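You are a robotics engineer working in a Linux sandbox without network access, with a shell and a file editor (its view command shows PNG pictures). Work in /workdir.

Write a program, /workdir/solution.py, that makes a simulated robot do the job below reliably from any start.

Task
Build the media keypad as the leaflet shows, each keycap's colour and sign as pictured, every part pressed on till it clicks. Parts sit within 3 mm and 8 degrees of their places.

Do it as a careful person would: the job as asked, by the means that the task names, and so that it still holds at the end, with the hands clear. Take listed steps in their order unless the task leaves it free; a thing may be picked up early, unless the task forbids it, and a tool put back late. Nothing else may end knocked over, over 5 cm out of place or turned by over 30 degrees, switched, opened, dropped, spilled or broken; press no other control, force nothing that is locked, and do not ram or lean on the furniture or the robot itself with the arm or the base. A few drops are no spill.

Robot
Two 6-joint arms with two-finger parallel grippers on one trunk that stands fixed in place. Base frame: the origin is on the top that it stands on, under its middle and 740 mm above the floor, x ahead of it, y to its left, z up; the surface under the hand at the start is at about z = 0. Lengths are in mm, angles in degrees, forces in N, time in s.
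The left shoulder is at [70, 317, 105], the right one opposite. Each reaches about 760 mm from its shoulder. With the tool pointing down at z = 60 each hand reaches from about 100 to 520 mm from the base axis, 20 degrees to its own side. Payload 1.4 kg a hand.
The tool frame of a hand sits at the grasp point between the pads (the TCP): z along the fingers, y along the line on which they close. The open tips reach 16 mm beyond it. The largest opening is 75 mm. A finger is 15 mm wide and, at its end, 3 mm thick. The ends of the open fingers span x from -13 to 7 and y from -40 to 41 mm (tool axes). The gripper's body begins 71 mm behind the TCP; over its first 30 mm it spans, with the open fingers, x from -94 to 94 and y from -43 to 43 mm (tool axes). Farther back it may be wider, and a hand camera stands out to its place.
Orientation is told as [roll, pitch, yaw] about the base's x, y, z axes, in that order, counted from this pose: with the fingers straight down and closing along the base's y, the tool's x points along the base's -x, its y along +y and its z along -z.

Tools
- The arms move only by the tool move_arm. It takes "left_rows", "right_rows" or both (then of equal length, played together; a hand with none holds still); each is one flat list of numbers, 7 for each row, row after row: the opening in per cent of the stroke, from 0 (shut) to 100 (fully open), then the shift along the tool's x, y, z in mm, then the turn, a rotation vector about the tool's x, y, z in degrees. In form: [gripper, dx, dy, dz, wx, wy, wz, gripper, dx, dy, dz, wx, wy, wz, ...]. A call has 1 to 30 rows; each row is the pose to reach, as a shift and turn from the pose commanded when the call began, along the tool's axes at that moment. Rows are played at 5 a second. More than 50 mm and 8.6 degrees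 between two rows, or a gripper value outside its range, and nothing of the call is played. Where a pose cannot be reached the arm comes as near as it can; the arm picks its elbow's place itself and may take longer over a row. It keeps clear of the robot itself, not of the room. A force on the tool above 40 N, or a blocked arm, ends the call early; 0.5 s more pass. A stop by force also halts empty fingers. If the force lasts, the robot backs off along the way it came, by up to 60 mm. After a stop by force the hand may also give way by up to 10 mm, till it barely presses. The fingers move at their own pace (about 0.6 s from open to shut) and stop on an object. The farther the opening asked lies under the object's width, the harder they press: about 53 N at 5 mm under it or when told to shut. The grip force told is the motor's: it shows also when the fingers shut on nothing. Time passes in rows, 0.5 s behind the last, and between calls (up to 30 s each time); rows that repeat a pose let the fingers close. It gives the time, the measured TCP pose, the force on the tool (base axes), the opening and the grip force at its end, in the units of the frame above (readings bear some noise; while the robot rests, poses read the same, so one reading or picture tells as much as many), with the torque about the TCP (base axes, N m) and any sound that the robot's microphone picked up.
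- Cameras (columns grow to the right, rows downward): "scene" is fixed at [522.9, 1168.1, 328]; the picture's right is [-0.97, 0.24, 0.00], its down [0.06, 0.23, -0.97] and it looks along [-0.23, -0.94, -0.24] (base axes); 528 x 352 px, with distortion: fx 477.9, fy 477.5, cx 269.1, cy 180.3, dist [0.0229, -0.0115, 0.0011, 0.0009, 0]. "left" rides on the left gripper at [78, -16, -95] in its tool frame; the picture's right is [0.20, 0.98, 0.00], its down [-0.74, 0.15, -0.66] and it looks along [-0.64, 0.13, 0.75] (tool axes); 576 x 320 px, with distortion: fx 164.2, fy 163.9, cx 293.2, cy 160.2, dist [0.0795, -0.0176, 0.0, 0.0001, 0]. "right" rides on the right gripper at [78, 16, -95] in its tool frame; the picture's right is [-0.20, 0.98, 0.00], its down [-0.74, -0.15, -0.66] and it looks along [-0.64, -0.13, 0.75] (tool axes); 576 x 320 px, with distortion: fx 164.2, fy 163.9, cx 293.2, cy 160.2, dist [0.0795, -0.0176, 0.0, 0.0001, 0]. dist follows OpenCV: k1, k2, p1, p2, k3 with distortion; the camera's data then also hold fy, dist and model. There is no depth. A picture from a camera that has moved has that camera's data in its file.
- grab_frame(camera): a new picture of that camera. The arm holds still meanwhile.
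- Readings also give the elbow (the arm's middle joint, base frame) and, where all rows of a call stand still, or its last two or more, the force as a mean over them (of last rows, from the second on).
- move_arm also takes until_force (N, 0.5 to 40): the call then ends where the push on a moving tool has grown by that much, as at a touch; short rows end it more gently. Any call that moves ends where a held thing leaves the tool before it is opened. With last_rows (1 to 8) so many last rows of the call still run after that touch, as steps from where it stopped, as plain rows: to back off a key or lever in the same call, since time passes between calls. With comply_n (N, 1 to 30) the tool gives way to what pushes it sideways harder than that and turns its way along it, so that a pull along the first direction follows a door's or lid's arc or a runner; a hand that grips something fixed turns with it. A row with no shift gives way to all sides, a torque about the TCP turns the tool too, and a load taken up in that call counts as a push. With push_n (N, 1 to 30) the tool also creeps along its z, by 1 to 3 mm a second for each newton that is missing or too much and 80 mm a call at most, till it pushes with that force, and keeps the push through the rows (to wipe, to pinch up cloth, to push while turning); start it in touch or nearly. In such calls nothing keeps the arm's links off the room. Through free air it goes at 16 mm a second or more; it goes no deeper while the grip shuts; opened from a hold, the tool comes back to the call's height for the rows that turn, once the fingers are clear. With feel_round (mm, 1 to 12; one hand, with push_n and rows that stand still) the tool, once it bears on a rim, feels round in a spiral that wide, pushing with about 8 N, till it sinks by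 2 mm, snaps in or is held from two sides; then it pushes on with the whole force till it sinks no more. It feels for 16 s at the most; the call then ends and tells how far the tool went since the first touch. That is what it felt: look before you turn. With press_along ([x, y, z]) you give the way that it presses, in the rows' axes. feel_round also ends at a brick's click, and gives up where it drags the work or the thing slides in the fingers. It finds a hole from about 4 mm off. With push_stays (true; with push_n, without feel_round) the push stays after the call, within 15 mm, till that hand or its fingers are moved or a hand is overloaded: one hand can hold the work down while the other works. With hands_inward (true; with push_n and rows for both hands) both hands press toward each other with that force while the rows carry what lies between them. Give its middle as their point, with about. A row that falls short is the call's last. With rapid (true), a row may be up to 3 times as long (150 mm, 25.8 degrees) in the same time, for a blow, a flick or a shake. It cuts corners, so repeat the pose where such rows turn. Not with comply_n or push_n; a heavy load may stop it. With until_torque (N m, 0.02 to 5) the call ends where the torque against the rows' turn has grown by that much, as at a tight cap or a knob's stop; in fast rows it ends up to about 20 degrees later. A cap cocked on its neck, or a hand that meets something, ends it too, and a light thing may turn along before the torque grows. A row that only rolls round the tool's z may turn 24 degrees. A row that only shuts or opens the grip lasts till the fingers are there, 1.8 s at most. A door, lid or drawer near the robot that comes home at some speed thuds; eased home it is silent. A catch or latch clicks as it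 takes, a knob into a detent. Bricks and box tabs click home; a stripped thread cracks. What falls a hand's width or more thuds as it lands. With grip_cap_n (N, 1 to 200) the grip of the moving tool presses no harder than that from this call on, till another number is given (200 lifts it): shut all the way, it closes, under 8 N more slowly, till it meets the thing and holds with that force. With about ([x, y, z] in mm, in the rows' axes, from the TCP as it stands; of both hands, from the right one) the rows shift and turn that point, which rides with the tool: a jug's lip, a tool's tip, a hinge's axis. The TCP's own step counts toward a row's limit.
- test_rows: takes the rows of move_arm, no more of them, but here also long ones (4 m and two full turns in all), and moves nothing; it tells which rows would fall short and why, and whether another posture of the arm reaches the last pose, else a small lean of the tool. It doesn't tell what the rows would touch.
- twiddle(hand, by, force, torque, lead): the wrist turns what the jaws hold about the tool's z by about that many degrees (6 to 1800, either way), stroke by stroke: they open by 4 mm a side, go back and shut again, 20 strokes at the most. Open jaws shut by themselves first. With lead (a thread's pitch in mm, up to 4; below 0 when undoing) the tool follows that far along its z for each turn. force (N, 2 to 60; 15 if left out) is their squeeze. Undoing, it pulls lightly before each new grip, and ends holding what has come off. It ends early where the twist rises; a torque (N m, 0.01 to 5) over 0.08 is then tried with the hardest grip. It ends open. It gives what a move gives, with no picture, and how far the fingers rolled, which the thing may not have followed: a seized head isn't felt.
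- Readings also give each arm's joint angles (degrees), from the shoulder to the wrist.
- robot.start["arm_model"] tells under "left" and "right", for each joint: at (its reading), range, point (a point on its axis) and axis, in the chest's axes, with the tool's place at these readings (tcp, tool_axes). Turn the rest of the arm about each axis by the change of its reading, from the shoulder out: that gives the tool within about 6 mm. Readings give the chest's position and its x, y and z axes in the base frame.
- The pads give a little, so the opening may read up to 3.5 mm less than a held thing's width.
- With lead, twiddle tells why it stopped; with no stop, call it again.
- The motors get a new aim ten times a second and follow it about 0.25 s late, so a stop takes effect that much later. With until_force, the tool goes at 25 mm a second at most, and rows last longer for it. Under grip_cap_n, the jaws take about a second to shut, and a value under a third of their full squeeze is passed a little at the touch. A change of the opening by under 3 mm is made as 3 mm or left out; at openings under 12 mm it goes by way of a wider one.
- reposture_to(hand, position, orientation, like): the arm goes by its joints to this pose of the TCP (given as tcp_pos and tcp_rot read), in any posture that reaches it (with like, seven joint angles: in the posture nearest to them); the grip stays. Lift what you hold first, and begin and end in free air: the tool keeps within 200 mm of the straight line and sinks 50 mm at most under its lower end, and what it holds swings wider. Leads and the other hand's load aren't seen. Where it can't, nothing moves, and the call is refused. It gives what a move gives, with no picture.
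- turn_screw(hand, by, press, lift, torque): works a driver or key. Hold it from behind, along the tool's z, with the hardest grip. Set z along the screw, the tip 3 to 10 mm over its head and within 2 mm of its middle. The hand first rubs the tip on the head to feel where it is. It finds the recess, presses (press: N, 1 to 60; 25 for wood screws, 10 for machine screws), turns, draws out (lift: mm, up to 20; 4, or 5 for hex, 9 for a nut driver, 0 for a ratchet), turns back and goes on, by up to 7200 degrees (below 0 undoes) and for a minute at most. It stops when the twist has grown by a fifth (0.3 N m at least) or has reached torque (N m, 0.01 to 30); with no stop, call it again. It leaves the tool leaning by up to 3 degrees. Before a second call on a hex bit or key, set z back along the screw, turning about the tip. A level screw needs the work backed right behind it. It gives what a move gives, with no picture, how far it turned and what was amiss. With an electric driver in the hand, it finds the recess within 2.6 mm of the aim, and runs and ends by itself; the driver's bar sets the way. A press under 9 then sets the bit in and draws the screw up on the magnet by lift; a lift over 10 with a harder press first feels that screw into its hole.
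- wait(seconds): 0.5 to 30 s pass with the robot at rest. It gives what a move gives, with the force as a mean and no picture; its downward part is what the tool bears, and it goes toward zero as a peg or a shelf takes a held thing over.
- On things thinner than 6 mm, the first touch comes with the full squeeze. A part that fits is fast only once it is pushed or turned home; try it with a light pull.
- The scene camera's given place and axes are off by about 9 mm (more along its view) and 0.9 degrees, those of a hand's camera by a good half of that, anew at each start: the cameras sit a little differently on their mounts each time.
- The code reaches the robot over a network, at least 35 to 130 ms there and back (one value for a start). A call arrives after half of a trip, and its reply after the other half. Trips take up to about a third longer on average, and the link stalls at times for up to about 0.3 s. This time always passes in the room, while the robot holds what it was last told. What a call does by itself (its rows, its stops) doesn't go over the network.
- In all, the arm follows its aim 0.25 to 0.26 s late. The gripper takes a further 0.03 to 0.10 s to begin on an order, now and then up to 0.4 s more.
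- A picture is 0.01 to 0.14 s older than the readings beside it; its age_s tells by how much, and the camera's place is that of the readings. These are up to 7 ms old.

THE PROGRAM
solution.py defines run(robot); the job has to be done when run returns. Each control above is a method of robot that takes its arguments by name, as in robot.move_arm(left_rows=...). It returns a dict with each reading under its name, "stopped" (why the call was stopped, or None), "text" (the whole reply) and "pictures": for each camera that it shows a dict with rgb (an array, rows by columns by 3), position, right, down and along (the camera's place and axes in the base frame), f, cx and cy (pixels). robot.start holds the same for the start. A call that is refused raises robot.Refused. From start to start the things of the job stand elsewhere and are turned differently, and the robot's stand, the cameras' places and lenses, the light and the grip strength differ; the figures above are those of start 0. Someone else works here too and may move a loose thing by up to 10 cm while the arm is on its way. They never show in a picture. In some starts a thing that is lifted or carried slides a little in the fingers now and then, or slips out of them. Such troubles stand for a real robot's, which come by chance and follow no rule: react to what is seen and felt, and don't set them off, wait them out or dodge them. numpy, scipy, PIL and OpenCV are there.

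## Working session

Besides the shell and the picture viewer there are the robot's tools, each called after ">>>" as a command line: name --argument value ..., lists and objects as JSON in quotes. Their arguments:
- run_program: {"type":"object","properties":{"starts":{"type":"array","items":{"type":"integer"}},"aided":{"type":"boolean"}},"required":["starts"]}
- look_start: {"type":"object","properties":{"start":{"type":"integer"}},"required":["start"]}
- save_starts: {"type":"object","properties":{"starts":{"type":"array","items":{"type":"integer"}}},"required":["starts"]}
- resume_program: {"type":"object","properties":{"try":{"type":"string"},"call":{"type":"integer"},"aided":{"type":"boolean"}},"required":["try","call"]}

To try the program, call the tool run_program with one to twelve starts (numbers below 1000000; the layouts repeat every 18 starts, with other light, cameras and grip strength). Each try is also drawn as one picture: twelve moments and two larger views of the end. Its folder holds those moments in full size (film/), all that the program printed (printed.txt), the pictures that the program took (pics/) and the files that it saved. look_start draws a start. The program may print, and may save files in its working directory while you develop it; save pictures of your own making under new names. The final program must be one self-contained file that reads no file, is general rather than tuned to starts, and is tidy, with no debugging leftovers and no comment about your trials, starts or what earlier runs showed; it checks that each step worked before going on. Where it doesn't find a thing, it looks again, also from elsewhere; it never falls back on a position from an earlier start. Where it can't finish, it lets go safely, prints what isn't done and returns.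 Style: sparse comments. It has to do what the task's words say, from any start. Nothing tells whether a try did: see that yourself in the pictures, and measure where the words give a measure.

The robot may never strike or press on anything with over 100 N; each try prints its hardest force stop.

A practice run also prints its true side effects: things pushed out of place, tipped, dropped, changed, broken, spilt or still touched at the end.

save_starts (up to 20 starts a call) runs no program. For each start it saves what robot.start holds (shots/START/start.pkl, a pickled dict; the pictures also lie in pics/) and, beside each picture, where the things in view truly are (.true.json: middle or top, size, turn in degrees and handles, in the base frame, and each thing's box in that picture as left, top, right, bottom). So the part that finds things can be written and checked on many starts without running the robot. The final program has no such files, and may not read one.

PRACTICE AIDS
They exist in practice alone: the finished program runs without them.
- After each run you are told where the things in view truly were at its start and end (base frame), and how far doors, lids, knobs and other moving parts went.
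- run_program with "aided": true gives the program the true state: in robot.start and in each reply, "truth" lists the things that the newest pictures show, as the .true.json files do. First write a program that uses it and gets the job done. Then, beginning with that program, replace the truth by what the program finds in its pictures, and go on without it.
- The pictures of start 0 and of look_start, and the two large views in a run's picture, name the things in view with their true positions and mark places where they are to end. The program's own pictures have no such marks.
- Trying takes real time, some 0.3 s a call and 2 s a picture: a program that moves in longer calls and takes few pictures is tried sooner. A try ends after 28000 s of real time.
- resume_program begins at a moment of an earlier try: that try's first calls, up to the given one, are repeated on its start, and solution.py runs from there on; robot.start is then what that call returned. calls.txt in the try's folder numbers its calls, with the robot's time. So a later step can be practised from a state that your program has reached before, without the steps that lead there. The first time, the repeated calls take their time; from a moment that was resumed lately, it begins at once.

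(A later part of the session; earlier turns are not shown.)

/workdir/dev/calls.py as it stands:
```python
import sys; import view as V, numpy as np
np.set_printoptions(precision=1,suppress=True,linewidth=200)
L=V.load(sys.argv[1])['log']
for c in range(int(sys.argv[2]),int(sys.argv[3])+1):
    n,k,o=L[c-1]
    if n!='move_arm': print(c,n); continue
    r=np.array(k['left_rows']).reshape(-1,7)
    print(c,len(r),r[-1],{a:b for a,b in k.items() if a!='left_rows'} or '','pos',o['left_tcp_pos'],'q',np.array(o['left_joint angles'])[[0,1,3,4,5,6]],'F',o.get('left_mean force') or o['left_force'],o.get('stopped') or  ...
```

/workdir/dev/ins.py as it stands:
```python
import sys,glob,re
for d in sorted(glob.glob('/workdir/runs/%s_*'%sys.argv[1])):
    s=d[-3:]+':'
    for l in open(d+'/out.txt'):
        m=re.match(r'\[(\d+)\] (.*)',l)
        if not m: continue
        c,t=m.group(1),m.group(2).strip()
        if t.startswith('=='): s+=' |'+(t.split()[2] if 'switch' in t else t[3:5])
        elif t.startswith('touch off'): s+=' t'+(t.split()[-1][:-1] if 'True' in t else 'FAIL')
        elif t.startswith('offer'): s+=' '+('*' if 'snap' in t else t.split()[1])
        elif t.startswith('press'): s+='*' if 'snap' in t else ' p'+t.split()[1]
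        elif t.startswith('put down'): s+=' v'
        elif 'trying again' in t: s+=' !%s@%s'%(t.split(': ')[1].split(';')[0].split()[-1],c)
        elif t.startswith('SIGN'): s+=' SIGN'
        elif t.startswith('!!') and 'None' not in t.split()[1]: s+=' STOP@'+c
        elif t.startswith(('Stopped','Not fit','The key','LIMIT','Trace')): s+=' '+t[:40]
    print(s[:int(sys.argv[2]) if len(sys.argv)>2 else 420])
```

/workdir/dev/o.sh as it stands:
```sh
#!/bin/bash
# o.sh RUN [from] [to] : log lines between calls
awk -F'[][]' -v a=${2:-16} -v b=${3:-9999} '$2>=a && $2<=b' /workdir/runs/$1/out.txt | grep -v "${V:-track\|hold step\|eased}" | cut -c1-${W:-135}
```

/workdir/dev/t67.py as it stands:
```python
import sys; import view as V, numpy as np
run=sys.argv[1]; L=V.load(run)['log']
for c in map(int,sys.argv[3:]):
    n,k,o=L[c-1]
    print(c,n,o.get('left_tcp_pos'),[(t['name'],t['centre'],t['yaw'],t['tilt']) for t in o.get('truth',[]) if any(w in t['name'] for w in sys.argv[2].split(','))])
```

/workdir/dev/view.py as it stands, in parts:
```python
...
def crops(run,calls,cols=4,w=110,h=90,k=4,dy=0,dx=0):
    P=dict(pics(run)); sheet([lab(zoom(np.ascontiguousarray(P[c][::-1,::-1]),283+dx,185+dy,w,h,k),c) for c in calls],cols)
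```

>>> run_program --starts '[151,150,162,170,171,172,174,177,179]' --aided true

```text
start 151: the program ran to its end; ended at 1043 s after 649 calls; force stops 0; side effects: none; picture: runs/031_start151/film.png
truly, at the start (base frame, mm): keypad case middle [315.0, 311.0, 14.0], turned 165.0 degrees; key switch middle [569.0, 380.0, 8.0], turned 13.0 degrees; key switch middle [524.0, 406.0, 8.0], turned -82.0 degrees; key switch middle [589.0, 439.0, 8.0], turned 79.0 degrees; key switch middle [530.0, 536.0, 14.0], turned -135.0 degrees; key switch middle [558.0, 572.0, 8.0], turned 30.0 degrees; key switch middle [516.0, 594.0, 8.0], turned 93.0 degrees; blue keycap middle [175.0, 174.0, 9.0], turned -147.0 degrees; green keycap middle [241.0, 159.0, 9.0], turned -147.0 degrees; purple keycap middle [135.0, 147.0, 9.0], turned -147.0 degrees; yellow keycap middle [161.0, 107.0, 9.0], turned -147.0 degrees; red keycap middle [215.0, 200.0, 9.0], turned -147.0 degrees; white keycap middle [201.0, 133.0, 9.0], turned -147.0 degrees; display module middle [381.0, 437.0, 10.0], turned 178.0 degrees; copper knob middle [106.0, 100.0, 12.0], turned -147.0 degrees; switch holder middle [495.0, 467.0, 6.0], turned -135.0 degrees
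truly, at the end (base frame, mm): keypad case middle [314.0, 312.0, 14.0], turned 166.0 degrees; key switch middle [313.0, 292.0, 19.0], turned 76.0 degrees; key switch middle [323.0, 329.0, 19.0], turned -14.0 degrees; blue keycap middle [350.0, 283.0, 28.0], turned 165.0 degrees; green keycap middle [332.0, 288.0, 28.0], turned 166.0 degrees; purple keycap middle [313.0, 292.0, 28.0], turned 166.0 degrees; yellow keycap middle [360.0, 320.0, 28.0], turned 165.0 degrees; red keycap middle [341.0, 324.0, 28.0], turned 167.0 degrees; white keycap middle [323.0, 329.0, 28.0], turned 166.0 degrees; display module middle [273.0, 301.0, 21.0], turned 166.0 degrees; copper knob middle [282.0, 340.0, 25.0], turned -60.0 degrees; keycap tray middle [168.0, 140.0, 5.0], turned -147.0 degrees; switch holder middle [494.0, 466.0, 6.0], turned -135.0 degrees; keypad leaflet middle [470.0, 93.0, 133.0], turned -148.0 degrees

start 150: the program ran to its end; ended at 860 s after 577 calls; force stops 0; side effects: none; picture: runs/031_start150/film.png
truly, at the start (base frame, mm): keypad case middle [329.0, 291.0, 14.0], turned 2.0 degrees; key switch middle [567.0, 394.0, 8.0], turned 135.0 degrees; key switch middle [612.0, 485.0, 8.0], turned -89.0 degrees; key switch middle [557.0, 431.0, 8.0], turned -12.0 degrees; key switch middle [394.0, 401.0, 8.0], turned -92.0 degrees; key switch middle [445.0, 515.0, 8.0], turned -132.0 degrees; key switch middle [462.0, 468.0, 14.0], turned -135.0 degrees; blue keycap middle [153.0, 188.0, 9.0], turned -145.0 degrees; green keycap middle [220.0, 176.0, 9.0], turned -145.0 degrees; purple keycap middle [114.0, 160.0, 9.0], turned -145.0 degrees; yellow keycap middle [141.0, 121.0, 9.0], turned -145.0 degrees; red keycap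 middle [192.0, 216.0, 9.0], turned -145.0 degrees; white keycap middle [181.0, 149.0, 9.0], turned -145.0 degrees; display module middle [510.0, 589.0, 10.0], turned 55.0 degrees; copper knob middle [87.0, 112.0, 12.0], turned -145.0 degrees; keypad leaflet middle [458.0, 34.0, 133.0], turned -142.0 degrees
truly, at the end (base frame, mm): keypad case middle [329.0, 290.0, 14.0], turned 2.0 degrees; key switch middle [324.0, 309.0, 19.0], turned 93.0 degrees; key switch middle [305.0, 309.0, 19.0], turned 92.0 degrees; key switch middle [286.0, 308.0, 19.0], turned 92.0 degrees; blue keycap middle [286.0, 308.0, 28.0], turned 3.0 degrees; green keycap middle [305.0, 309.0, 28.0], turned 1.0 degrees; purple keycap middle [324.0, 309.0, 28.0], turned 2.0 degrees; yellow keycap middle [288.0, 270.0, 28.0], turned 2.0 degrees; red keycap middle [307.0, 271.0, 28.0], turned 3.0 degrees; white keycap middle [326.0, 271.0, 28.0], turned 2.0 degrees; display module middle [366.0, 312.0, 20.0], turned 3.0 degrees; copper knob middle [368.0, 272.0, 25.0], turned 58.0 degrees; keypad leaflet middle [458.0, 34.0, 133.0], turned -142.0 degrees; switch holder middle [494.0, 466.0, 6.0], turned -135.0 degrees; keycap tray middle [147.0, 155.0, 5.0], turned -145.0 degrees; yellow polishing cloth middle [766.0, 380.0, 18.0], its own corners [[804.0, 313.0, 1.0], [874.0, 362.0, 7.0], [690.0, 423.0, 1.0], [671.0, 297.0, 1.0]], 29% lying open

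start 162: the program ran to its end; ended at 985 s after 630 calls; force stops 0; side effects: none; picture: runs/031_start162/film.png
truly, at the start (base frame, mm): keypad case middle [353.0, 346.0, 14.0], turned -33.0 degrees; key switch middle [571.0, 353.0, 8.0], turned 78.0 degrees; key switch middle [542.0, 387.0, 8.0], turned 105.0 degrees; key switch middle [605.0, 435.0, 8.0], turned -139.0 degrees; key switch middle [525.0, 589.0, 8.0], turned 51.0 degrees; key switch middle [492.0, 561.0, 8.0], turned 102.0 degrees; key switch middle [478.0, 353.0, 8.0], turned -20.0 degrees; blue keycap middle [154.0, 168.0, 9.0], turned -128.0 degrees; green keycap middle [221.0, 176.0, 9.0], turned -128.0 degrees; purple keycap middle [124.0, 130.0, 9.0], turned -128.0 degrees; yellow keycap middle [162.0, 100.0, 9.0], turned -128.0 degrees; red keycap middle [183.0, 206.0, 9.0], turned -128.0 degrees; white keycap middle [192.0, 138.0, 9.0], turned -128.0 degrees; display module middle [374.0, 455.0, 10.0], turned 66.0 degrees; copper knob middle [112.0, 76.0, 12.0], turned -128.0 degrees; switch holder middle [495.0, 467.0, 6.0], turned -135.0 degrees
truly, at the end (base frame, mm): keypad case middle [351.0, 346.0, 14.0], turned -33.0 degrees; key switch middle [305.0, 353.0, 19.0], turned -33.0 degrees; key switch middle [342.0, 374.0, 19.0], turned 57.0 degrees; key switch middle [337.0, 332.0, 19.0], turned -123.0 degrees; key switch middle [321.0, 342.0, 19.0], turned -123.0 degrees; key switch middle [358.0, 364.0, 19.0], turned 56.0 degrees; key switch middle [326.0, 385.0, 19.0], turned -33.0 degrees; blue keycap middle [326.0, 385.0, 28.0], turned -34.0 degrees; green keycap middle [342.0, 374.0, 28.0], turned -33.0 degrees; purple keycap middle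 [358.0, 364.0, 28.0], turned -33.0 degrees; yellow keycap middle [305.0, 353.0, 28.0], turned -34.0 degrees; red keycap middle [321.0, 342.0, 28.0], turned -34.0 degrees; white keycap middle [337.0, 332.0, 28.0], turned -32.0 degrees; display module middle [394.0, 342.0, 20.0], turned -32.0 degrees; copper knob middle [372.0, 308.0, 25.0], turned -115.0 degrees; switch holder middle [495.0, 467.0, 6.0], turned -135.0 degrees

start 170: the program ran to its end; ended at 962 s after 629 calls; force stops 0; side effects: none; picture: runs/031_start170/film.png
truly, at the start (base frame, mm): keypad case middle [388.0, 270.0, 14.0], turned 147.0 degrees; key switch middle [595.0, 526.0, 8.0], turned -141.0 degrees; key switch middle [613.0, 434.0, 8.0], turned 72.0 degrees; key switch middle [522.0, 399.0, 8.0], turned -20.0 degrees; key switch middle [549.0, 568.0, 9.0], turned -45.0 degrees; key switch middle [496.0, 502.0, 14.0], turned -135.0 degrees; key switch middle [470.0, 537.0, 8.0], turned -70.0 degrees; blue keycap middle [168.0, 172.0, 9.0], turned -138.0 degrees; green keycap middle [236.0, 168.0, 9.0], turned -138.0 degrees; purple keycap middle [132.0, 140.0, 9.0], turned -138.0 degrees; yellow keycap middle [164.0, 104.0, 9.0], turned -138.0 degrees; red keycap middle [204.0, 204.0, 9.0], turned -138.0 degrees; white keycap middle [200.0, 136.0, 9.0], turned -138.0 degrees; display module middle [487.0, 359.0, 6.0], turned 72.0 degrees; copper knob middle [111.0, 89.0, 12.0], turned -138.0 degrees; keypad leaflet middle [484.0, 58.0, 133.0], turned -140.0 degrees
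truly, at the end (base frame, mm): keypad case middle [388.0, 270.0, 14.0], turned 147.0 degrees; key switch middle [417.0, 274.0, 19.0], turned 147.0 degrees; key switch middle [433.0, 263.0, 19.0], turned -33.0 degrees; key switch middle [401.0, 284.0, 19.0], turned -33.0 degrees; key switch middle [381.0, 252.0, 19.0], turned 148.0 degrees; blue keycap middle [413.0, 232.0, 28.0], turned 147.0 degrees; green keycap middle [397.0, 242.0, 28.0], turned 146.0 degrees; purple keycap middle [381.0, 252.0, 28.0], turned 146.0 degrees; yellow keycap middle [433.0, 263.0, 28.0], turned 147.0 degrees; red keycap middle [417.0, 274.0, 28.0], turned 147.0 degrees; white keycap middle [401.0, 284.0, 28.0], turned 147.0 degrees; display module middle [345.0, 274.0, 20.0], turned 147.0 degrees; copper knob middle [367.0, 308.0, 25.0], turned -47.0 degrees; switch holder middle [495.0, 466.0, 6.0], turned -135.0 degrees; keypad leaflet middle [484.0, 58.0, 133.0], turned -140.0 degrees; keycap tray middle [166.0, 138.0, 5.0], turned -138.0 degrees

start 171: the program ran to its end; ended at 911 s after 589 calls; force stops 0; side effects: none; picture: runs/031_start171/film.png
truly, at the start (base frame, mm): keypad case middle [353.0, 360.0, 14.0], turned 129.0 degrees; key switch middle [586.0, 518.0, 8.0], turned -116.0 degrees; key switch middle [604.0, 433.0, 8.0], turned -32.0 degrees; key switch middle [625.0, 500.0, 8.0], turned -107.0 degrees; key switch middle [469.0, 406.0, 8.0], turned -109.0 degrees; key switch middle [496.0, 382.0, 8.0], turned 135.0 degrees; key switch middle [421.0, 451.0, 8.0], turned 86.0 degrees; blue keycap middle [206.0, 215.0, 9.0], turned -129.0 degrees; green keycap middle [274.0, 222.0, 9.0], turned -129.0 degrees; purple keycap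 middle [176.0, 178.0, 9.0], turned -129.0 degrees; yellow keycap middle [213.0, 148.0, 9.0], turned -129.0 degrees; red keycap middle [237.0, 252.0, 9.0], turned -129.0 degrees; white keycap middle [244.0, 185.0, 9.0], turned -129.0 degrees; display module middle [500.0, 497.0, 14.0], turned -121.0 degrees; copper knob middle [163.0, 124.0, 12.0], turned -129.0 degrees; keycap tray middle [210.0, 181.0, 5.0], turned -129.0 degrees
truly, at the end (base frame, mm): keypad case middle [355.0, 360.0, 14.0], turned 130.0 degrees; key switch middle [396.0, 340.0, 19.0], turned -140.0 degrees; key switch middle [384.0, 354.0, 19.0], turned -50.0 degrees; key switch middle [372.0, 369.0, 19.0], turned -51.0 degrees; blue keycap middle [367.0, 316.0, 28.0], turned 129.0 degrees; green keycap middle [355.0, 330.0, 28.0], turned 129.0 degrees; purple keycap middle [342.0, 345.0, 28.0], turned 129.0 degrees; yellow keycap middle [396.0, 340.0, 28.0], turned 128.0 degrees; red keycap middle [384.0, 354.0, 28.0], turned 129.0 degrees; white keycap middle [372.0, 369.0, 28.0], turned 129.0 degrees; display module middle [315.0, 376.0, 20.0], turned 129.0 degrees; copper knob middle [346.0, 402.0, 25.0], turned -12.0 degrees; switch holder middle [535.0, 560.0, 6.0], turned -121.0 degrees; keycap tray middle [210.0, 181.0, 5.0], turned -129.0 degrees; keypad leaflet middle [524.0, 124.0, 133.0], turned -128.0 degrees

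start 172: the program ran to its end; ended at 963 s after 611 calls; force stops 0; side effects: none; picture: runs/031_start172/film.png
truly, at the start (base frame, mm): keypad case middle [310.0, 305.0, 14.0], turned 58.0 degrees; key switch middle [523.0, 409.0, 9.0], turned 115.0 degrees; key switch middle [576.0, 416.0, 8.0], turned -81.0 degrees; key switch middle [496.0, 434.0, 14.0], turned -135.0 degrees; key switch middle [530.0, 536.0, 14.0], turned -135.0 degrees; key switch middle [383.0, 450.0, 8.0], turned -150.0 degrees; key switch middle [430.0, 362.0, 8.0], turned -105.0 degrees; blue keycap middle [177.0, 176.0, 9.0], turned -130.0 degrees; green keycap middle [245.0, 181.0, 9.0], turned -130.0 degrees; purple keycap middle [146.0, 139.0, 9.0], turned -130.0 degrees; yellow keycap middle [182.0, 108.0, 9.0], turned -130.0 degrees; red keycap middle [208.0, 213.0, 9.0], turned -130.0 degrees; white keycap middle [214.0, 145.0, 9.0], turned -130.0 degrees; display module middle [579.0, 544.0, 9.0], turned 72.0 degrees; copper knob middle [132.0, 86.0, 12.0], turned -130.0 degrees; keypad leaflet middle [462.0, 0.0, 133.0], turned -137.0 degrees
truly, at the end (base frame, mm): keypad case middle [310.0, 304.0, 14.0], turned 58.0 degrees; key switch middle [304.0, 258.0, 19.0], turned -121.0 degrees; key switch middle [324.0, 291.0, 19.0], turned -31.0 degrees; key switch middle [314.0, 274.0, 19.0], turned 149.0 degrees; blue keycap middle [271.0, 278.0, 28.0], turned 58.0 degrees; green keycap middle [281.0, 294.0, 28.0], turned 58.0 degrees; purple keycap middle [291.0, 310.0, 28.0], turned 59.0 degrees; yellow keycap middle [304.0, 258.0, 28.0], turned 58.0 degrees; red keycap middle [314.0, 274.0, 28.0], turned 59.0 degrees; white keycap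 middle [324.0, 291.0, 28.0], turned 59.0 degrees; display module middle [313.0, 347.0, 20.0], turned 58.0 degrees; copper knob middle [346.0, 326.0, 25.0], turned -131.0 degrees; switch holder middle [495.0, 470.0, 6.0], turned -135.0 degrees; keycap tray middle [180.0, 142.0, 5.0], turned -130.0 degrees; keypad leaflet middle [462.0, 0.0, 133.0], turned -137.0 degrees; yellow polishing cloth middle [766.0, 380.0, 18.0], its own corners [[804.0, 313.0, 1.0], [874.0, 362.0, 7.0], [690.0, 423.0, 1.0], [671.0, 297.0, 1.0]], 29% lying open

start 174: the program ran to its end; ended at 952 s after 599 calls; force stops 0; side effects: none; picture: runs/031_start174/film.png
truly, at the start (base frame, mm): keypad case middle [390.0, 297.0, 14.0], turned -43.0 degrees; key switch middle [606.0, 482.0, 8.0], turned 6.0 degrees; key switch middle [568.0, 407.0, 8.0], turned -165.0 degrees; key switch middle [513.0, 398.0, 8.0], turned 64.0 degrees; key switch middle [402.0, 468.0, 8.0], turned -146.0 degrees; key switch middle [375.0, 443.0, 8.0], turned -155.0 degrees; key switch middle [516.0, 579.0, 8.0], turned 154.0 degrees; blue keycap middle [156.0, 198.0, 9.0], turned -133.0 degrees; green keycap middle [224.0, 201.0, 9.0], turned -133.0 degrees; purple keycap middle [124.0, 163.0, 9.0], turned -133.0 degrees; yellow keycap middle [159.0, 130.0, 9.0], turned -133.0 degrees; red keycap middle [189.0, 233.0, 9.0], turned -133.0 degrees; white keycap middle [192.0, 165.0, 9.0], turned -133.0 degrees; display module middle [449.0, 500.0, 11.0], turned -11.0 degrees; copper knob middle [108.0, 110.0, 12.0], turned -133.0 degrees; keypad leaflet middle [455.0, 65.0, 133.0], turned -127.0 degrees
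truly, at the end (base frame, mm): keypad case middle [389.0, 297.0, 14.0], turned -44.0 degrees; key switch middle [374.0, 286.0, 19.0], turned -43.0 degrees; key switch middle [346.0, 312.0, 19.0], turned 136.0 degrees; key switch middle [400.0, 314.0, 19.0], turned 47.0 degrees; key switch middle [386.0, 327.0, 19.0], turned 47.0 degrees; key switch middle [372.0, 340.0, 19.0], turned 48.0 degrees; key switch middle [360.0, 299.0, 19.0], turned -43.0 degrees; blue keycap middle [372.0, 340.0, 28.0], turned -44.0 degrees; green keycap middle [386.0, 327.0, 28.0], turned -43.0 degrees; purple keycap middle [400.0, 314.0, 28.0], turned -44.0 degrees; yellow keycap middle [346.0, 312.0, 28.0], turned -43.0 degrees; red keycap middle [360.0, 299.0, 28.0], turned -42.0 degrees; white keycap middle [374.0, 286.0, 28.0], turned -44.0 degrees; display module middle [431.0, 286.0, 19.0], turned -45.0 degrees; copper knob middle [403.0, 257.0, 25.0], turned 5.0 degrees; keypad leaflet middle [474.0, 57.0, 133.0], turned -132.0 degrees

start 177: the program ran to its end; ended at 1046 s after 670 calls; force stops 1, the hardest at 40 N; side effects: none; picture: runs/031_start177/film.png
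truly, at the start (base frame, mm): keypad case middle [375.0, 267.0, 14.0], turned -7.0 degrees; key switch middle [594.0, 443.0, 8.0], turned -104.0 degrees; key switch middle [577.0, 376.0, 8.0], turned 165.0 degrees; key switch middle [616.0, 497.0, 8.0], turned -16.0 degrees; key switch middle [528.0, 589.0, 8.0], turned 108.0 degrees; key switch middle [484.0, 370.0, 8.0], turned 33.0 degrees; key switch middle [443.0, 504.0, 8.0], turned 101.0 degrees; blue keycap middle [143.0, 173.0, 9.0], turned -130.0 degrees; green keycap middle [211.0, 179.0, 9.0], turned -130.0 degrees; yellow keycap middle [150.0, 105.0, 9.0], turned -130.0 degrees; red keycap middle [174.0, 210.0, 9.0], turned -130.0 degrees; white keycap middle [180.0, 142.0, 9.0], turned -130.0 degrees; display module middle [373.0, 448.0, 6.0], turned -83.0 degrees; copper knob middle [99.0, 82.0, 12.0], turned -130.0 degrees; keypad leaflet middle [488.0, 28.0, 133.0], turned -132.0 degrees; switch holder middle [495.0, 467.0, 6.0], turned -135.0 degrees
truly, at the end (base frame, mm): keypad case middle [374.0, 266.0, 14.0], turned -8.0 degrees; blue keycap middle [335.0, 291.0, 28.0], turned -8.0 degrees; green keycap middle [353.0, 288.0, 28.0], turned -8.0 degrees; purple keycap middle [372.0, 286.0, 28.0], turned -8.0 degrees; yellow keycap middle [329.0, 253.0, 28.0], turned -8.0 degrees; red keycap middle [348.0, 251.0, 28.0], turned -8.0 degrees; white keycap middle [367.0, 248.0, 28.0], turned -8.0 degrees; display module middle [414.0, 281.0, 19.0], turned -8.0 degrees; copper knob middle [390.0, 247.0, 28.0], turned -109.0 degrees; keypad leaflet middle [488.0, 28.0, 133.0], turned -132.0 degrees; switch holder middle [495.0, 467.0, 6.0], turned -135.0 degrees; keycap tray middle [147.0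, 139.0, 5.0], turned -130.0 degrees; yellow polishing cloth middle [766.0, 380.0, 18.0], its own corners [[804.0, 313.0, 1.0], [874.0, 362.0, 7.0], [690.0, 423.0, 1.0], [671.0, 297.0, 1.0]], 29% lying open

start 179: the program ran to its end; ended at 1145 s after 752 calls; force stops 0; side effects: none; picture: runs/031_start179/film.png
truly, at the start (base frame, mm): keypad case middle [367.0, 319.0, 14.0], turned -87.0 degrees; key switch middle [621.0, 452.0, 8.0], turned -111.0 degrees; key switch middle [673.0, 498.0, 8.0], turned 43.0 degrees; key switch middle [617.0, 497.0, 8.0], turned -39.0 degrees; key switch middle [544.0, 611.0, 8.0], turned 108.0 degrees; key switch middle [467.0, 531.0, 8.0], turned 169.0 degrees; key switch middle [533.0, 422.0, 9.0], turned 132.0 degrees; blue keycap middle [175.0, 209.0, 9.0], turned -133.0 degrees; green keycap middle [243.0, 211.0, 9.0], turned -133.0 degrees; purple keycap middle [143.0, 174.0, 9.0], turned -133.0 degrees; yellow keycap middle [178.0, 141.0, 9.0], turned -133.0 degrees; red keycap middle [208.0, 244.0, 9.0], turned -133.0 degrees; white keycap middle [211.0, 176.0, 9.0], turned -133.0 degrees; display module middle [449.0, 421.0, 9.0], turned -125.0 degrees; copper knob middle [126.0, 121.0, 12.0], turned -133.0 degrees; keycap tray middle [177.0, 175.0, 5.0], turned -133.0 degrees
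truly, at the end (base frame, mm): keypad case middle [367.0, 320.0, 14.0], turned -87.0 degrees; key switch middle [347.0, 342.0, 19.0], turned 3.0 degrees; key switch middle [348.0, 323.0, 19.0], turned 93.0 degrees; key switch middle [347.0, 361.0, 19.0], turned -177.0 degrees; key switch middle [386.0, 324.0, 19.0], turned -177.0 degrees; key switch middle [384.0, 362.0, 19.0], turned -87.0 degrees; key switch middle [385.0, 343.0, 19.0], turned -177.0 degrees; blue keycap middle [384.0, 362.0, 28.0], turned -87.0 degrees; green keycap middle [385.0, 343.0, 28.0], turned -86.0 degrees; purple keycap middle [386.0, 324.0, 28.0], turned -86.0 degrees; yellow keycap middle [347.0, 361.0, 28.0], turned -88.0 degrees; red keycap middle [347.0, 342.0, 28.0], turned -88.0 degrees; white keycap middle [348.0, 323.0, 28.0], turned -88.0 degrees; display module middle [389.0, 283.0, 19.0], turned -87.0 degrees; copper knob middle [349.0, 281.0, 25.0], turned -167.0 degrees; keycap tray middle [177.0, 175.0, 5.0], turned -133.0 degrees
```

```bash
cd /workdir; python dev/ins.py 031 520; V="track\|eased" W=170 dev/o.sh 031_start177 610 700
```

```text
150: |1 t-0.3 0.8* |2 t-0.7 0.8* |3 v t-1.4 0.7* |4 v t-0.1 1.0* |5 t0.4 1.8* |6 t-1.1 1.3* |bl * |gr * |pu * |ye * |re * |wh * |di v t-0.4 * |kn * The keypad is built.
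151: |1 t-1.8 1.1* |2 STOP@79 !there@79 t-1.0 2.3* |3 t-1.6 1.0* |4 v t-1.8 1.1* |5 t-0.8 1.8* |6 v t-1.7 1.7* |bl * |gr * |pu * |ye 0.9 -0.1 -0.0 * |re * |wh * |di v t-0.5 * |kn * The keypad is built.
162: |1 t-1.4 1.0* |2 t1.9 1.3* |3 t1.0 1.9* |4 v t-0.4 0.7* |5 t-0.7 5.3 5.3 1.7* |6 !something@272 v t-0.6 0.9* |bl * |gr * |pu * |ye 0.9 0.5 0.6 * |re * |wh * |di v t1.5 6.4 * |kn * The keypad is built.
170: |1 t-0.3 1.1* |2 t0.2 0.9* |3 v t-0.6 0.8* |4 v t-0.1 1.2* |5 v t0.0 0.8* |6 t1.2 1.7* |bl * |gr * |pu * |ye * |re * |wh * |di v t1.1 * |kn * The keypad is built.
171: |1 t-1.1 1.5* |2 t-1.1 1.6* |3 t-1.4 1.0* |4 v t-0.8 1.1* |5 v t-0.5 0.7* |6 v t-0.6 3.2* |bl * |gr * |pu * |ye * |re * |wh 3.4 * |di t1.1 * |kn * The keypad is built.
172: |1 t0.5 1.2* |2 t1.5 0.6* |3 t0.7 5.9 6.1 5.8 1.2* |4 t1.8 5.4 5.4 0.3* |5 v t0.5 0.6* |6 v t-1.2 0.9* |bl * |gr * |pu * |ye * |re * |wh * |di v t0.2 * |kn * The keypad is built.
174: |1 t-1.6 1.6* |2 t-2.0 1.0* |3 t-1.0 0.9* |4 v t-1.7 0.5* |5 v t-3.5 0.6* |6 v t-2.3 1.1* |bl * |gr * |pu * |ye * |re * |wh * |di t-1.0 * |kn * The keypad is built.
177: |1 t-3.0 1.2* |2 t-0.5 0.8* |3 STOP@118 t-1.8 5.4 5.7 5.1 5.6 5.6 6.2 5.1 6.5 v t-2.5 1.0* |4 v t-2.0 0.9* |5 v t-2.9 0.9* |6 v t-2.2 0.8* |bl * |gr * |pu * |ye * |re * |wh * |di t0.3 * |kn * The keypad is built.
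179: |1 t-0.9 1.4* |2 t-0.5 4.7 6.2 5.0 6.3 4.9 4.6 6.6 5.8 v t-0.5 6.2 6.1 1.0* |3 v t-0.1 1.0* |4 v t-0.2 0.8* |5 v t-1.0 0.9* |6 v t-1.4 0.8* |bl * |gr * |pu * |ye * |re * |wh * |di v t-0.0 * |kn * The keypad is built.
[612]   feel -0.1 F10
[617]    hold step [-1.0 -0.2 -0.0] [-0.2 -0.3 0.8] at [1.7 -0.2 21.2] w 18.8 sure True
[620]    hold step [-0.1 -0.1 0.1] [0.2 0.2 1.1] at [1.6 -0.3 21.3] w 18.8 sure True
[622]      settled part [0.1 -9.6 8.7] t0 F1
[623]      sink part [-0.3 -10.1 6.5] t0 F4
[624]   touch off True [-0.2 0.0 0.3]
[626]    hold step [-0.1 -0.1 0.0] [0.0 0.2 1.3] at [1.4 -0.4 21.5] w 18.8 sure True
[629]      settled part [0.8 0.2 9.6] t0 F-0
[630]      sink part [0.9 -0.1 5.8] t1 F2
[631]      sink part [0.6 -0.3 4.3] t1 F5
[632]      wiggled part [1.0 -0.2 3.6] t2 F8
[633]    !! None snap F [1.3 -0.7 14.9] w 18.8
[633]      push 20 part [1.5 -0.3 -2.3] t2 F15
[635]   offer 4.4 snap
[637] == knob t 999 cpu 124
[642]   examine [80.8 78.2 11.9] y1 t2 m0.94 fl(4.0, False) lean0 moved 3.6 copper[99 82 12] y-130 t0;
[643]   grasp c1.3 p-7 sk0 o31 cov153 drop 2.8 r224
[646]   feel 0.6 F5
[649]    hold step [-3.4 0.3 -0.5] [0.0 -0.3 0.1] at [-2.9 0.3 21.5] w 20.6 sure True
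[652]    hold step [-1.2 -0.0 -0.2] [-0.0 0.2 -0.0] at [-4.1 0.2 21.3] w 20.6 sure True
[654]    hold step [-0.3 -0.1 -0.0] [-0.0 0.4 -0.1] at [-4.4 0.1 21.2] w 20.6 sure True
[657]      settled part [0.7 -0.0 12.9] t0 F0
[658]      sink part [-2.2 0.5 5.2] t2 F5
[659]      wiggled part [-2.1 0.6 4.8] t2 F9
[660]      push 20 part [-1.1 0.6 2.8] t1 F15
[661]      push 30 part [-2.6 0.7 -0.1] t1 F23
[668]   TUG True
[668]   offer 5.6 snap
[670] The keypad is built.
```

```bash
cd /workdir && for r in 151 162; do a=$(grep "== yellow" runs/031_start$r/out.txt | sed 's/\[\([0-9]*\)\].*/\1/'); V="eased" W=150 dev/o.sh 031_start$r $a $((a+66)) | grep -v "^\[[0-9]*\] *track case \[-\?0.[0-4] -\?0.[0-4]"; done; cd dev; python t67.py 031_start177 knob,case 642 649 652 654 664 667
```

```text
[427] == yellow keycap t 725 cpu 97
[431]   examine [141.0 105.3 8.9] y-145 t0 m0.82 fl(4.0, False) lean0 moved 0.5 yellow[161 107 9] y-147 t0;
[432]   grasp c0.8 p0 sk0 o27 cov20 drop 1.1 r210
[435]   feel 1.4 F10
[438]    hold step [-3.5 0.5 -0.0] [0.1 0.3 0.0] at [-1.0 0.4 20.8] w 16.7 sure True
[441]    track case [0.9 -0.5 -1.1 0.2] mis 11
[441]    hold step [-0.0 0.4 0.0] [0.2 0.4 -0.1] at [-1.0 0.8 20.8] w 16.7 sure True
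[443]    hold step [0.0 0.4 0.0] [0.2 0.5 -0.0] at [-0.9 0.8 20.8] w 16.7 sure True
[444]      settled part [-2.6 -0.2 11.6] t0 F-1
[445]      sink part [0.0 0.5 0.6] t2 F4
[446]      push 20 part [-0.3 0.3 -1.1] t2 F15
[447]      push 30 part [0.8 0.6 -3.5] t2 F25
[453]   TUG False
[453]   offer 0.9 
[456]    hold step [-0.0 0.5 0.0] [0.2 0.5 -0.0] at [-1.0 0.8 20.8] w 16.7 sure True
[462]      settled part [-2.0 -0.7 12.3] t1 F0
[463]      sink part [1.5 0.2 0.0] t1 F3
[464]      sink part [1.2 0.2 -0.1] t1 F4
[465]      wiggled part [1.5 -1.1 -0.6] t3 F6
[466]      push 20 part [1.4 -1.0 -2.1] t3 F16
[467]      push 30 part [2.6 -0.7 -4.5] t3 F26
[473]   TUG False
[473]   offer -0.1 
[476]    hold step [-0.0 0.4 0.0] [0.1 0.4 0.1] at [-1.0 0.8 20.8] w 16.7 sure True
[478]      settled part [-0.3 -0.3 10.6] t1 F-1
[479]      sink part [2.1 0.3 0.3] t2 F2
[480]      sink part [1.8 -0.0 -0.2] t2 F5
[481]      wiggled part [2.2 -0.4 -0.7] t3 F8
[482]      push 20 part [1.8 -0.4 -2.1] t3 F16
[483]      push 30 part [3.6 0.0 -4.3] t3 F26
[489]   TUG False
[489]   offer -0.0 
[492]    hold step [-0.0 0.4 -0.0] [0.2 0.3 0.1] at [-1.0 0.8 20.8] w 16.7 sure True
[421] == yellow keycap t 686 cpu 86
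[425]   examine [167.4 100.9 8.8] y-126 t1 m0.86 fl(4.0, False) lean0 moved 0.3 yellow[162 100 9] y-128 t0;
[426]   grasp c0.6 p0 sk0 o27 cov22 drop 0.9 r226
[429]   feel -0.6 F4
[432]    hold step [-2.0 -0.3 0.0] [-0.1 0.4 0.2] at [-1.1 -0.3 19.9] w 17.0 sure True
[435]    track case [-0.5 1.3 0.3 -0.1] mis 13
[435]    hold step [0.7 0.5 -0.1] [0.1 0.3 0.2] at [-0.4 0.3 19.8] w 17.0 sure True
[437]    hold step [-0.1 0.2 -0.0] [0.0 0.1 0.0] at [-0.5 0.4 19.8] w 17.0 sure True
[439]      settled part [2.2 1.4 11.4] t0 F-0
[440]      sink part [-1.0 -0.3 0.6] t3 F4
[441]      push 20 part [-0.7 0.1 -0.2] t3 F16
[442]      push 30 part [-3.3 -0.6 -2.9] t3 F26
[448]   TUG False
[448]   offer 0.9 
[451]    hold step [-0.1 0.2 -0.0] [0.0 0.1 0.1] at [-0.5 0.4 19.8] w 17.0 sure True
[452]      settled part [1.7 0.7 11.3] t1 F1
[453]      sink part [-0.8 -1.6 0.3] t2 F4
[454]      wiggled part [-1.2 -1.0 0.0] t3 F7
[455]      push 20 part [-1.1 -0.9 -0.6] t3 F17
[456]      push 30 part [-3.0 -2.1 -2.9] t3 F26
[462]   TUG False
[462]   offer 0.5 
[465]    hold step [-0.1 0.2 -0.0] [-0.0 0.2 0.2] at [-0.5 0.4 19.8] w 17.0 sure True
[467]      settled part [0.4 0.9 11.5] t1 F-1
[468]      sink part [-1.5 -0.9 0.3] t2 F4
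[469]      wiggled part [-2.0 -0.4 0.1] t3 F7
[470]      push 20 part [-1.5 -0.4 -0.5] t3 F17
[471]      push 30 part [-3.5 -1.5 -2.5] t3 F26
[477]   TUG False
[477]   offer 0.6 
[480]    hold step [-0.1 0.2 -0.0] [0.0 0.1 0.1] at [-0.5 0.4 19.8] w 17.0 sure True
[481]      settled part [2.7 0.8 11.1] t1 F0
[482]      sink part [0.7 -0.6 -1.9] t2 F4
[483]      wiggled part [0.0 0.2 -2.4] t3 F6
[484]    !! None snap F [1.2 -1.0 16.0] w 17.0
[484]      push 20 part [0.6 0.3 -4.4] t3 F16
[486]   offer -2.1 snap
642 grab_frame None [('keypad case', [374.0, 266.0, 14.0], -8.0, 0), ('copper knob', [99.0, 82.0, 12.0], -130.0, 0)]
649 grab_frame None [('keypad case', [374.0, 266.0, 14.0], -8.0, 0), ('copper knob', [100.0, 80.0, 14.0], -129.0, 1)]
652 grab_frame None [('keypad case', [374.0, 266.0, 14.0], -8.0, 0), ('copper knob', [408.0, 244.0, 61.0], -91.0, 3)]
654 grab_frame None [('keypad case', [374.0, 266.0, 14.0], -8.0, 0), ('copper knob', [403.0, 244.0, 43.0], -91.0, 3)]
664 move_arm [402.4, 239.6, 44.0] [('keypad case', [374.0, 266.0, 14.0], -8.0, 0), ('copper knob', [403.0, 243.0, 36.0], -93.0, 4)]
667 grab_frame None [('keypad case', [374.0, 266.0, 14.0], -8.0, 0), ('copper knob', [405.0, 242.0, 44.0], -92.0, 4)]
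```

```bash
cd /workdir/dev; python calls.py 031_start177 643 668 | cut -c1-175 | sed "s/'press_along.*}//"; python calls.py 031_start151 433 438 | cut -c1-175; python calls.py 031_start162 427 432 | cut -c1-175; python t67.py 031_start151 yellow 431 438;  python t67.py 031_start162 yellow 425 432; python -c "
import view as V
V.crops('031_start177',[642,649,654,665,667],5,100,100,3,-10)"
```

```text
643 test_rows
644 3 [41.4  0.   0.   0.   0.   0.   0. ]  pos [86.6, 61.1, 45.4] q [ 79.1   0.7 121.8  53.4  90.2  26. ] F [0.17, -0.18, 0.86]  
645 2 [41.4 -1.2  4.   3.  -0.4  6.9 -8.5]  pos [89.8, 64.5, 40.0] q [ 75.8   6.4 118.3  57.9  87.3  29.2] F [-0.6, 1.6, -1.4]  
646 8 [41.4  2.1  2.5 26.5 -0.3  0.5  0. ]  pos [88.4, 64.7, 21.4] q [ 75.9   7.9 121.2  53.5  87.3  29.9] F [0.48, -1.0, 4.72]  
647 3 [ 41.4  -3.3  -2.8 -14.9   0.7  -1.3   0.1]  pos [88.7, 66.4, 23.5] q [ 75.8   7.8 120.9  54.4  87.3  29.9] F [0.29, 0.18, -1.18]  
648 3 [0. 0. 0. 0. 0. 0. 0.]  pos [89.2, 63.4, 26.7] q [ 75.8   7.5 120.3  54.6  87.3  29.9] F [0.09, -0.35, -0.14]  
649 grab_frame
650 4 [  0.    3.5  -0.6 -46.1   0.   -0.    0. ]  pos [89.6, 64.7, 69.7] q [ 75.7   4.4 113.5  64.8  87.3  29.7] F [-0.9, 0.2, -1.1]  
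651 15 [  0.  -93.2 354.1 -10.5   0.7   4.7 -37.4]  pos [407.0, 242.7, 69.6] q [ 9.6 35.9 71.6 79.9 90.8  1.6] F [-0.8, -0.3, -0.8]  
652 grab_frame
653 3 [ 0.   2.5 -8.1 13.5  0.8 -1.8  1.1]  pos [402.2, 240.3, 53.1] q [ 9.9 34.9 77.  75.2 90.5  1.6] F [2.4, -0.2, 0.5]  
654 grab_frame
655 1 [ 0.  -4.7 -1.2 -1.5 -0.3 -1.2  0.4]  pos [403.0, 237.4, 52.2] q [10.4 34.8 77.2 74.7 90.6  1.5] F [0.5, 0.4, -0.3]  
656 1 [ 0.  -1.5  3.1  0.2 -0.7 -0.4 -0.4]  pos [406.8, 238.9, 51.8] q [10.2 34.8 77.  74.  90.8  1.4] F [1.0, -1.0, -0.4]  
657 1 [ 0.   5.6 -0.8  4.1 -0.2  1.8  0.2]  pos [405.3, 238.2, 52.0] q [10.4 34.8 77.1 74.3 90.9  1.4] F [1.2, -0.6, 0.4]  
658 9 [ 0.   1.   0.1 21.6  0.2  3.5 -0.1]  pos [403.0, 239.2, 43.9] q [10.4 36.  77.4 74.2 91.   1.4] F [-0.73, 0.13, 5.08]  
659 18 [ 0.   0.3 -0.1  6.2 -0.   1.1  0. ]  pos [403.4, 239.6, 43.4] q [10.3 36.8 76.5 75.1 90.9  0.9] F [2.62, -0.2, 9.14]  
660 7 [0. 0. 0. 0. 0. 0. 0.] {'push_n': 20,  pos [404.0, 239.4, 41.7] q [10.3 36.  77.8 73.5 9
661 7 [0. 0. 0. 0. 0. 0. 0.] {'push_n': 30,  pos [402.6, 239.8, 38.8] q [10.3 35.7 79.  72.5 
662 3 [  0.    3.5   0.5 -29.1   0.    0.    0. ]  pos [403.6, 239.1, 42.0] q [10.4 36.1 77.8 73.7 91.   1. ] F [0.3, 0.11, 12.89]  
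663 3 [  0.    2.2   0.3 -16.1   0.    0.    0. ]  pos [402.6, 239.8, 43.4] q [10.3 36.9 76.3 75.3 91.   1. ] F [-1.16, 0.03, 5.11]  
664 3 [ 0.   1.   0.1 -6.3  0.   0.   0. ]  pos [402.4, 239.6, 44.0] q [10.4 37.  76.2 75.6 91.   1. ] F [-2.67, 0.7, 2.18]  
665 grab_frame
666 5 [  0.   -2.2   0.3 -17.3   0.   -1.9  -0. ]  pos [404.1, 239.5, 52.2] q [10.3 37.5 73.6 78.  91.   1.3] F [-1.43, 0.16, -0.89]  
667 grab_frame
668 5 [ 0.   1.1 -0.2 12.  -0.   0.6  0. ]  pos [403.5, 239.7, 46.0] q [10.2 37.6 74.9 76.7 90.9  1.3] F [0.41, 0.07, 0.65]  
433 3 [36.  0.  0.  0.  0.  0.  0.]  pos [153.0, 90.9, 46.9] q [ 55.5 -11.3 132.7  54.7  90.7  90.2] F [0.12, 0.53, 0.51]  
434 1 [36.  -3.  -2.2  7.8  2.1 -0.  -1.9]  pos [155.0, 90.0, 37.3] q [ 55.1 -11.4 135.3  51.   90.6  91.1] F [0.9, -0.8, 0.8]  
435 7 [36.   0.3  4.1 22.1 -1.2 -0.   0.1]  pos [154.6, 89.9, 24.2] q [ 55.1 -10.2 137.5  47.7  90.5  91.5] F [0.75, 0.85, 10.14]  
436 3 [ 36.    0.   -5.8 -16.5   1.4   0.   -0. ]  pos [154.1, 91.8, 25.9] q [ 55.  -10.2 137.1  48.7  90.5  91.5] F [0.13, 0.26, -1.2]  
437 3 [0. 0. 0. 0. 0. 0. 0.]  pos [155.8, 89.0, 29.0] q [ 55.  -10.5 136.6  48.8  90.5  91.6] F [0.4, -0.26, -0.6]  
438 grab_frame
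427 3 [36.  0.  0.  0.  0.  0.  0.]  pos [160.5, 104.3, 43.4] q [ 70.7  -0.9 124.4  59.1  87.8 -56.6] F [0.27, -0.09, 0.83]  
428 1 [36.  -0.4  1.6  7.7 -2.6 -0.7  1.4]  pos [161.0, 104.6, 32.2] q [ 71.1  -1.4 127.5  55.1  88.3 -56.8] F [0.0, -1.5, 0.5]  
429 7 [36.   1.2 -0.7 20.   0.8  0.5 -0.1]  pos [161.2, 105.1, 18.8] q [ 71.2  -0.2 129.7  51.8  88.6 -56.8] F [0.18, -0.32, 4.28]  
430 3 [ 36.   -3.    4.2 -12.7  -1.3  -0.9   0. ]  pos [160.8, 106.1, 20.2] q [ 71.2  -0.4 129.6  52.2  88.6 -56.8] F [0.52, -0.02, -1.01]  
431 3 [0. 0. 0. 0. 0. 0. 0.]  pos [161.1, 105.2, 22.2] q [ 71.2  -1.  129.5  52.2  88.6 -56.8] F [0.48, 0.1, -0.22]  
432 grab_frame
431 grab_frame None [('yellow keycap', [161.0, 107.0, 9.0], -147.0, 0)]
438 grab_frame None [('yellow keycap', [162.0, 105.0, 11.0], -146.0, 1)]
425 grab_frame None [('yellow keycap', [162.0, 100.0, 9.0], -128.0, 0)]
432 grab_frame None [('yellow keycap', [162.0, 100.0, 11.0], -128.0, 1)]
```

View /workdir/dev/v.png

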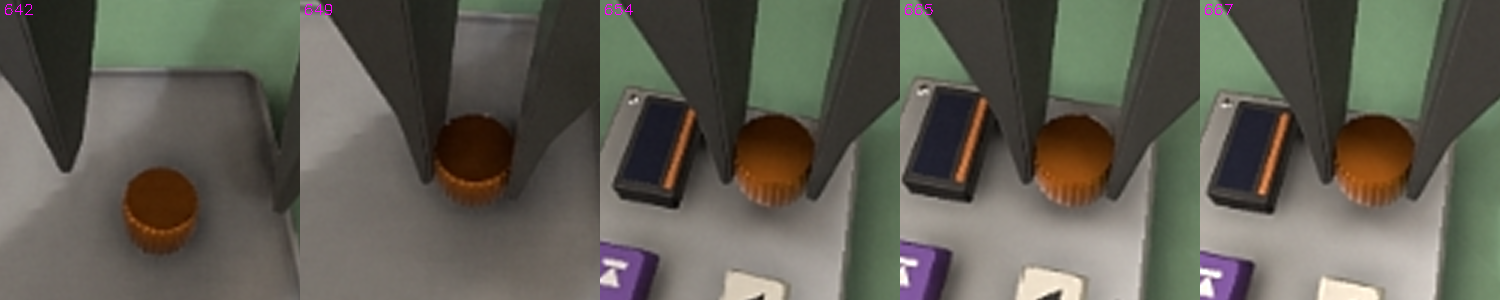

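```bash
cd /workdir; V="eased" W=150 dev/o.sh 031_start151 68 86; python dev/calls.py 031_start151 76 81 | cut -c1-260;  V="eased" W=150 dev/o.sh 031_start177 105 160;  python dev/calls.py 031_start177 115 120 | cut -c1-260; V="eased" W=150 dev/o.sh 031_start179 66 118
```

```text
[73]   feel 0.2 F3
[78]    hold step [1.9 0.3 -0.5] [0.0 -0.1 -0.4] at [6.7 0.3 15.3] w 14.4 sure True
[79]    !! stopped in row 14 (left hand): the arm was blocked; the commanded pose is now the measured one None F [-19.5 -3.1 -7.2] w 14.4
[79] switch 2: the arm did not get there; trying again
[82]    track case [-0.1 -0.2 -0.3 0.0] mis 8
[82]    hold step [0.2 0.0 -0.1] [0.0 -0.1 -0.0] at [7.0 0.3 15.2] w 14.4 sure True
[86]      settled part [0.1 -9.2 8.2] t1 F-1
76 7 [0. 0. 0. 0. 0. 0. 0.]  pos [575.9, 382.5, 27.9] q [-9.2 55.1 45.5 61.  91.1  5.6] F [-3.71, -0.54, -0.12]  
77 6 [0. 0. 0. 0. 0. 0. 0.]  pos [576.0, 382.5, 28.0] q [-9.2 55.1 45.5 61.  91.1  5.6] F [-3.18, -0.46, 0.21]  
78 grab_frame
79 14 [  0.  -17.5  -0.7 -51.5   0.   -0.3  -0. ]  pos [585.1, 384.1, 36.7] q [-9.2 63.  28.3 71.3 91.1  5.6] F [-19.52, -3.06, -7.16] stopped in row 14 (left hand): the arm was blocked; the commanded pose is now the measured one 
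80 24 [   0.   116.5  -41.2 -111.4    5.3   -2.8   17.2]  pos [455.2, 309.8, 111.0] q [-1.5 17.4 87.7 54.2 89.  -3.6] F [2.3, 0.6, -0.1]  
81 16 [  0.  125.6 -30.8 -11.7   3.5  -0.8  10.7]  pos [333.3, 285.6, 79.0] q [  2.8  -9.1 123.6  44.   87.  -10.2] F [1.2, 0.6, 1.2]  
[105]    !! None snap F [-2.8 0.1 14.2] w 0.0
[105]      push 20 tip [-0.4 -0.2 -3.7] F14
[107]   press True snap
[108] == switch 3 t 188 cpu 38
[113]   examine [568.4 369.5 8.0] y74 t1 m0.78 fl(0, False) lean0 moved 3.4 key sw[577 376 8] y165 t0;
[113]   grasp c1.8 p-14 sk1 o25 cov32 drop 4.1 r511
[116]   feel 0.6 F6
[118]    !! stopped in row 1 (left hand): the force on the tool passed its limit at 40 N (the readings are from after the stop); the commanded pose is
[120]    hold step [-1.0 -0.1 -0.2] [-0.3 0.3 0.7] at [-0.3 -0.2 11.5] w 14.5 sure True
[123]    track case [0.7 -0.6 0.2 -0.5] mis 18
[123]    hold step [-0.1 0.2 -0.1] [-0.5 0.0 1.2] at [-0.3 0.1 11.5] w 14.5 sure True
[126]      settled part [1.1 -8.4 9.4] t1 F-1
[127]      sink part [-1.0 -8.7 4.7] t0 F3
[128]      sink part [-1.1 -8.6 4.4] t0 F2
[129]      sink part [-1.2 -8.6 3.8] t1 F4
[130]   touch off True [1.3 -0.1 -1.8]
[132]    track case [-1.0 0.4 -0.0 0.2] mis 18
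[132]    hold step [-0.0 0.3 -0.0] [0.0 0.0 0.0] at [1.0 0.0 9.7] w 14.5 sure True
[135]      settled part [0.8 0.2 8.1] t1 F-0
[136]      sink part [-0.4 0.0 5.3] t2 F4
[137]      wiggled part [-1.7 0.7 5.1] t3 F7
[137]   offer 5.4 
[140]    track case [0.7 0.0 -0.0 -0.1] mis 19
[140]    hold step [-0.2 0.3 -0.0] [-0.1 0.2 0.5] at [0.8 0.1 9.6] w 14.5 sure True
[145]      settled part [0.9 0.6 9.1] t0 F-0
[146]      sink part [0.0 0.5 5.6] t1 F4
[147]      wiggled part [-0.9 0.2 5.3] t2 F7
[147]   offer 5.7 
[150]    track case [-0.3 -0.3 -0.0 -0.2] mis 19
[150]    hold step [-0.2 0.3 -0.0] [-0.1 0.3 0.4] at [0.8 0.0 9.7] w 14.5 sure True
[152]      settled part [0.3 -0.2 9.6] t0 F0
[153]      sink part [-1.0 -0.1 5.2] t1 F5
[154]      wiggled part [-1.6 0.1 4.9] t2 F7
[154]   offer 5.1 
[157]    track case [-0.1 0.1 -0.0 0.1] mis 18
[157]    hold step [-0.2 0.4 -0.0] [-0.1 0.3 0.5] at [0.8 0.1 9.6] w 14.5 sure True
[160]      settled part [1.7 -0.1 8.3] t0 F-1
115 3 [32.9 -5.4  4.6  1.8 -2.1 -0.3  3.6]  pos [580.3, 371.9, 43.6] q [   1.5   52.    52.6   68.8  105.6 -106.4] F [5.2, -0.3, 0.7]  
116 10 [ 32.9 -11.8  -3.6  39.    1.1  -0.3   0.3]  pos [581.2, 371.6, 24.6] q [   1.7   51.7   58.    63.   106.3 -106.4] F [1.49, -1.09, 5.58]  
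117 4 [ 32.9  10.4   3.2 -29.1  -0.4   0.1  -0.2]  pos [582.2, 371.8, 48.4] q [   1.7   51.2   53.4   67.7  106.2 -106.4] F [-3.72, 0.2, -0.29]  
118 1 [32.9 -6.1 -9.2 31.5  2.5 -1.4 -0.1]  pos [579.2, 373.2, 25.4] q [   1.4   52.5   55.8   65.5  105.7 -106.5] F [0.1, -1.2, 2.4] stopped in row 1 (left hand): the force on the tool passed its limit at 40 N (the readings are from after the stop); the comma
119 3 [0. 0. 0. 0. 0. 0. 0.]  pos [579.7, 373.1, 25.6] q [   1.4   52.5   55.8   65.4  105.8 -106.5] F [0.01, -0.22, 1.11]  
120 grab_frame
[66]    track holder [-2.2 -0.2 0.0 0.9] mis 15
[66]   examine [532.7 421.1 8.1] y46 t0 m0.71 fl(0, False) lean0 moved 3.6 key sw[532 422 8] y135 t0;
[72]    track holder [1.1 -0.4 0.0 -0.2] mis 7
[72]   examine [534.7 420.2 8.1] y45 t1 m0.65 fl(0, False) lean0 moved 2.2 key sw[532 422 8] y135 t0;
[72]   grasp c1.7 p14 sk0 o25 cov22 drop 3.9 r489
[77]   feel 0.1 F8
[85]    hold step [-0.4 0.5 0.1] [-0.0 0.1 -0.5] at [3.1 0.5 13.0] w 14.4 sure True
[89]    track case [-0.1 -0.7 0.0 -0.1] mis 8
[89]    hold step [0.8 0.2 -0.2] [0.0 0.0 0.1] at [3.9 0.7 12.8] w 14.4 sure True
[91]      settled part [-0.2 -8.2 7.9] t0 F1
[92]      sink part [-0.2 -9.5 5.3] t0 F5
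[93]   touch off True [0.4 -0.1 -0.5]
[95]    track case [-0.4 0.8 0.0 0.1] mis 7
[95]    hold step [0.0 0.0 0.0] [-0.1 -0.2 -0.2] at [4.4 0.6 12.3] w 14.4 sure True
[100]      settled part [0.0 0.5 8.7] t1 F-1
[101]      sink part [-0.1 -0.4 4.1] t2 F5
[102]      wiggled part [-0.2 -0.2 3.9] t3 F9
[102]   offer 4.7 
[105]    track case [0.3 -0.3 0.0 -0.0] mis 7
[105]    hold step [0.1 0.0 -0.0] [-0.1 -0.1 -0.1] at [4.4 0.6 12.3] w 14.4 sure True
[107]      settled part [0.3 0.8 9.0] t0 F1
[108]      sink part [-0.1 1.1 5.5] t1 F6
[109]      wiggled part [-0.4 1.2 5.4] t1 F8
[109]   offer 6.2 
[112]    track case [-0.4 0.0 0.0 -0.0] mis 7
[112]    hold step [0.1 0.0 0.0] [-0.2 -0.0 -0.3] at [4.4 0.6 12.3] w 14.4 sure True
[115]      settled part [0.9 1.0 9.2] t0 F-0
[116]      sink part [0.5 -0.3 4.0] t1 F6
[117]      wiggled part [0.4 -0.2 4.0] t2 F8
[117]   offer 5.0 
```

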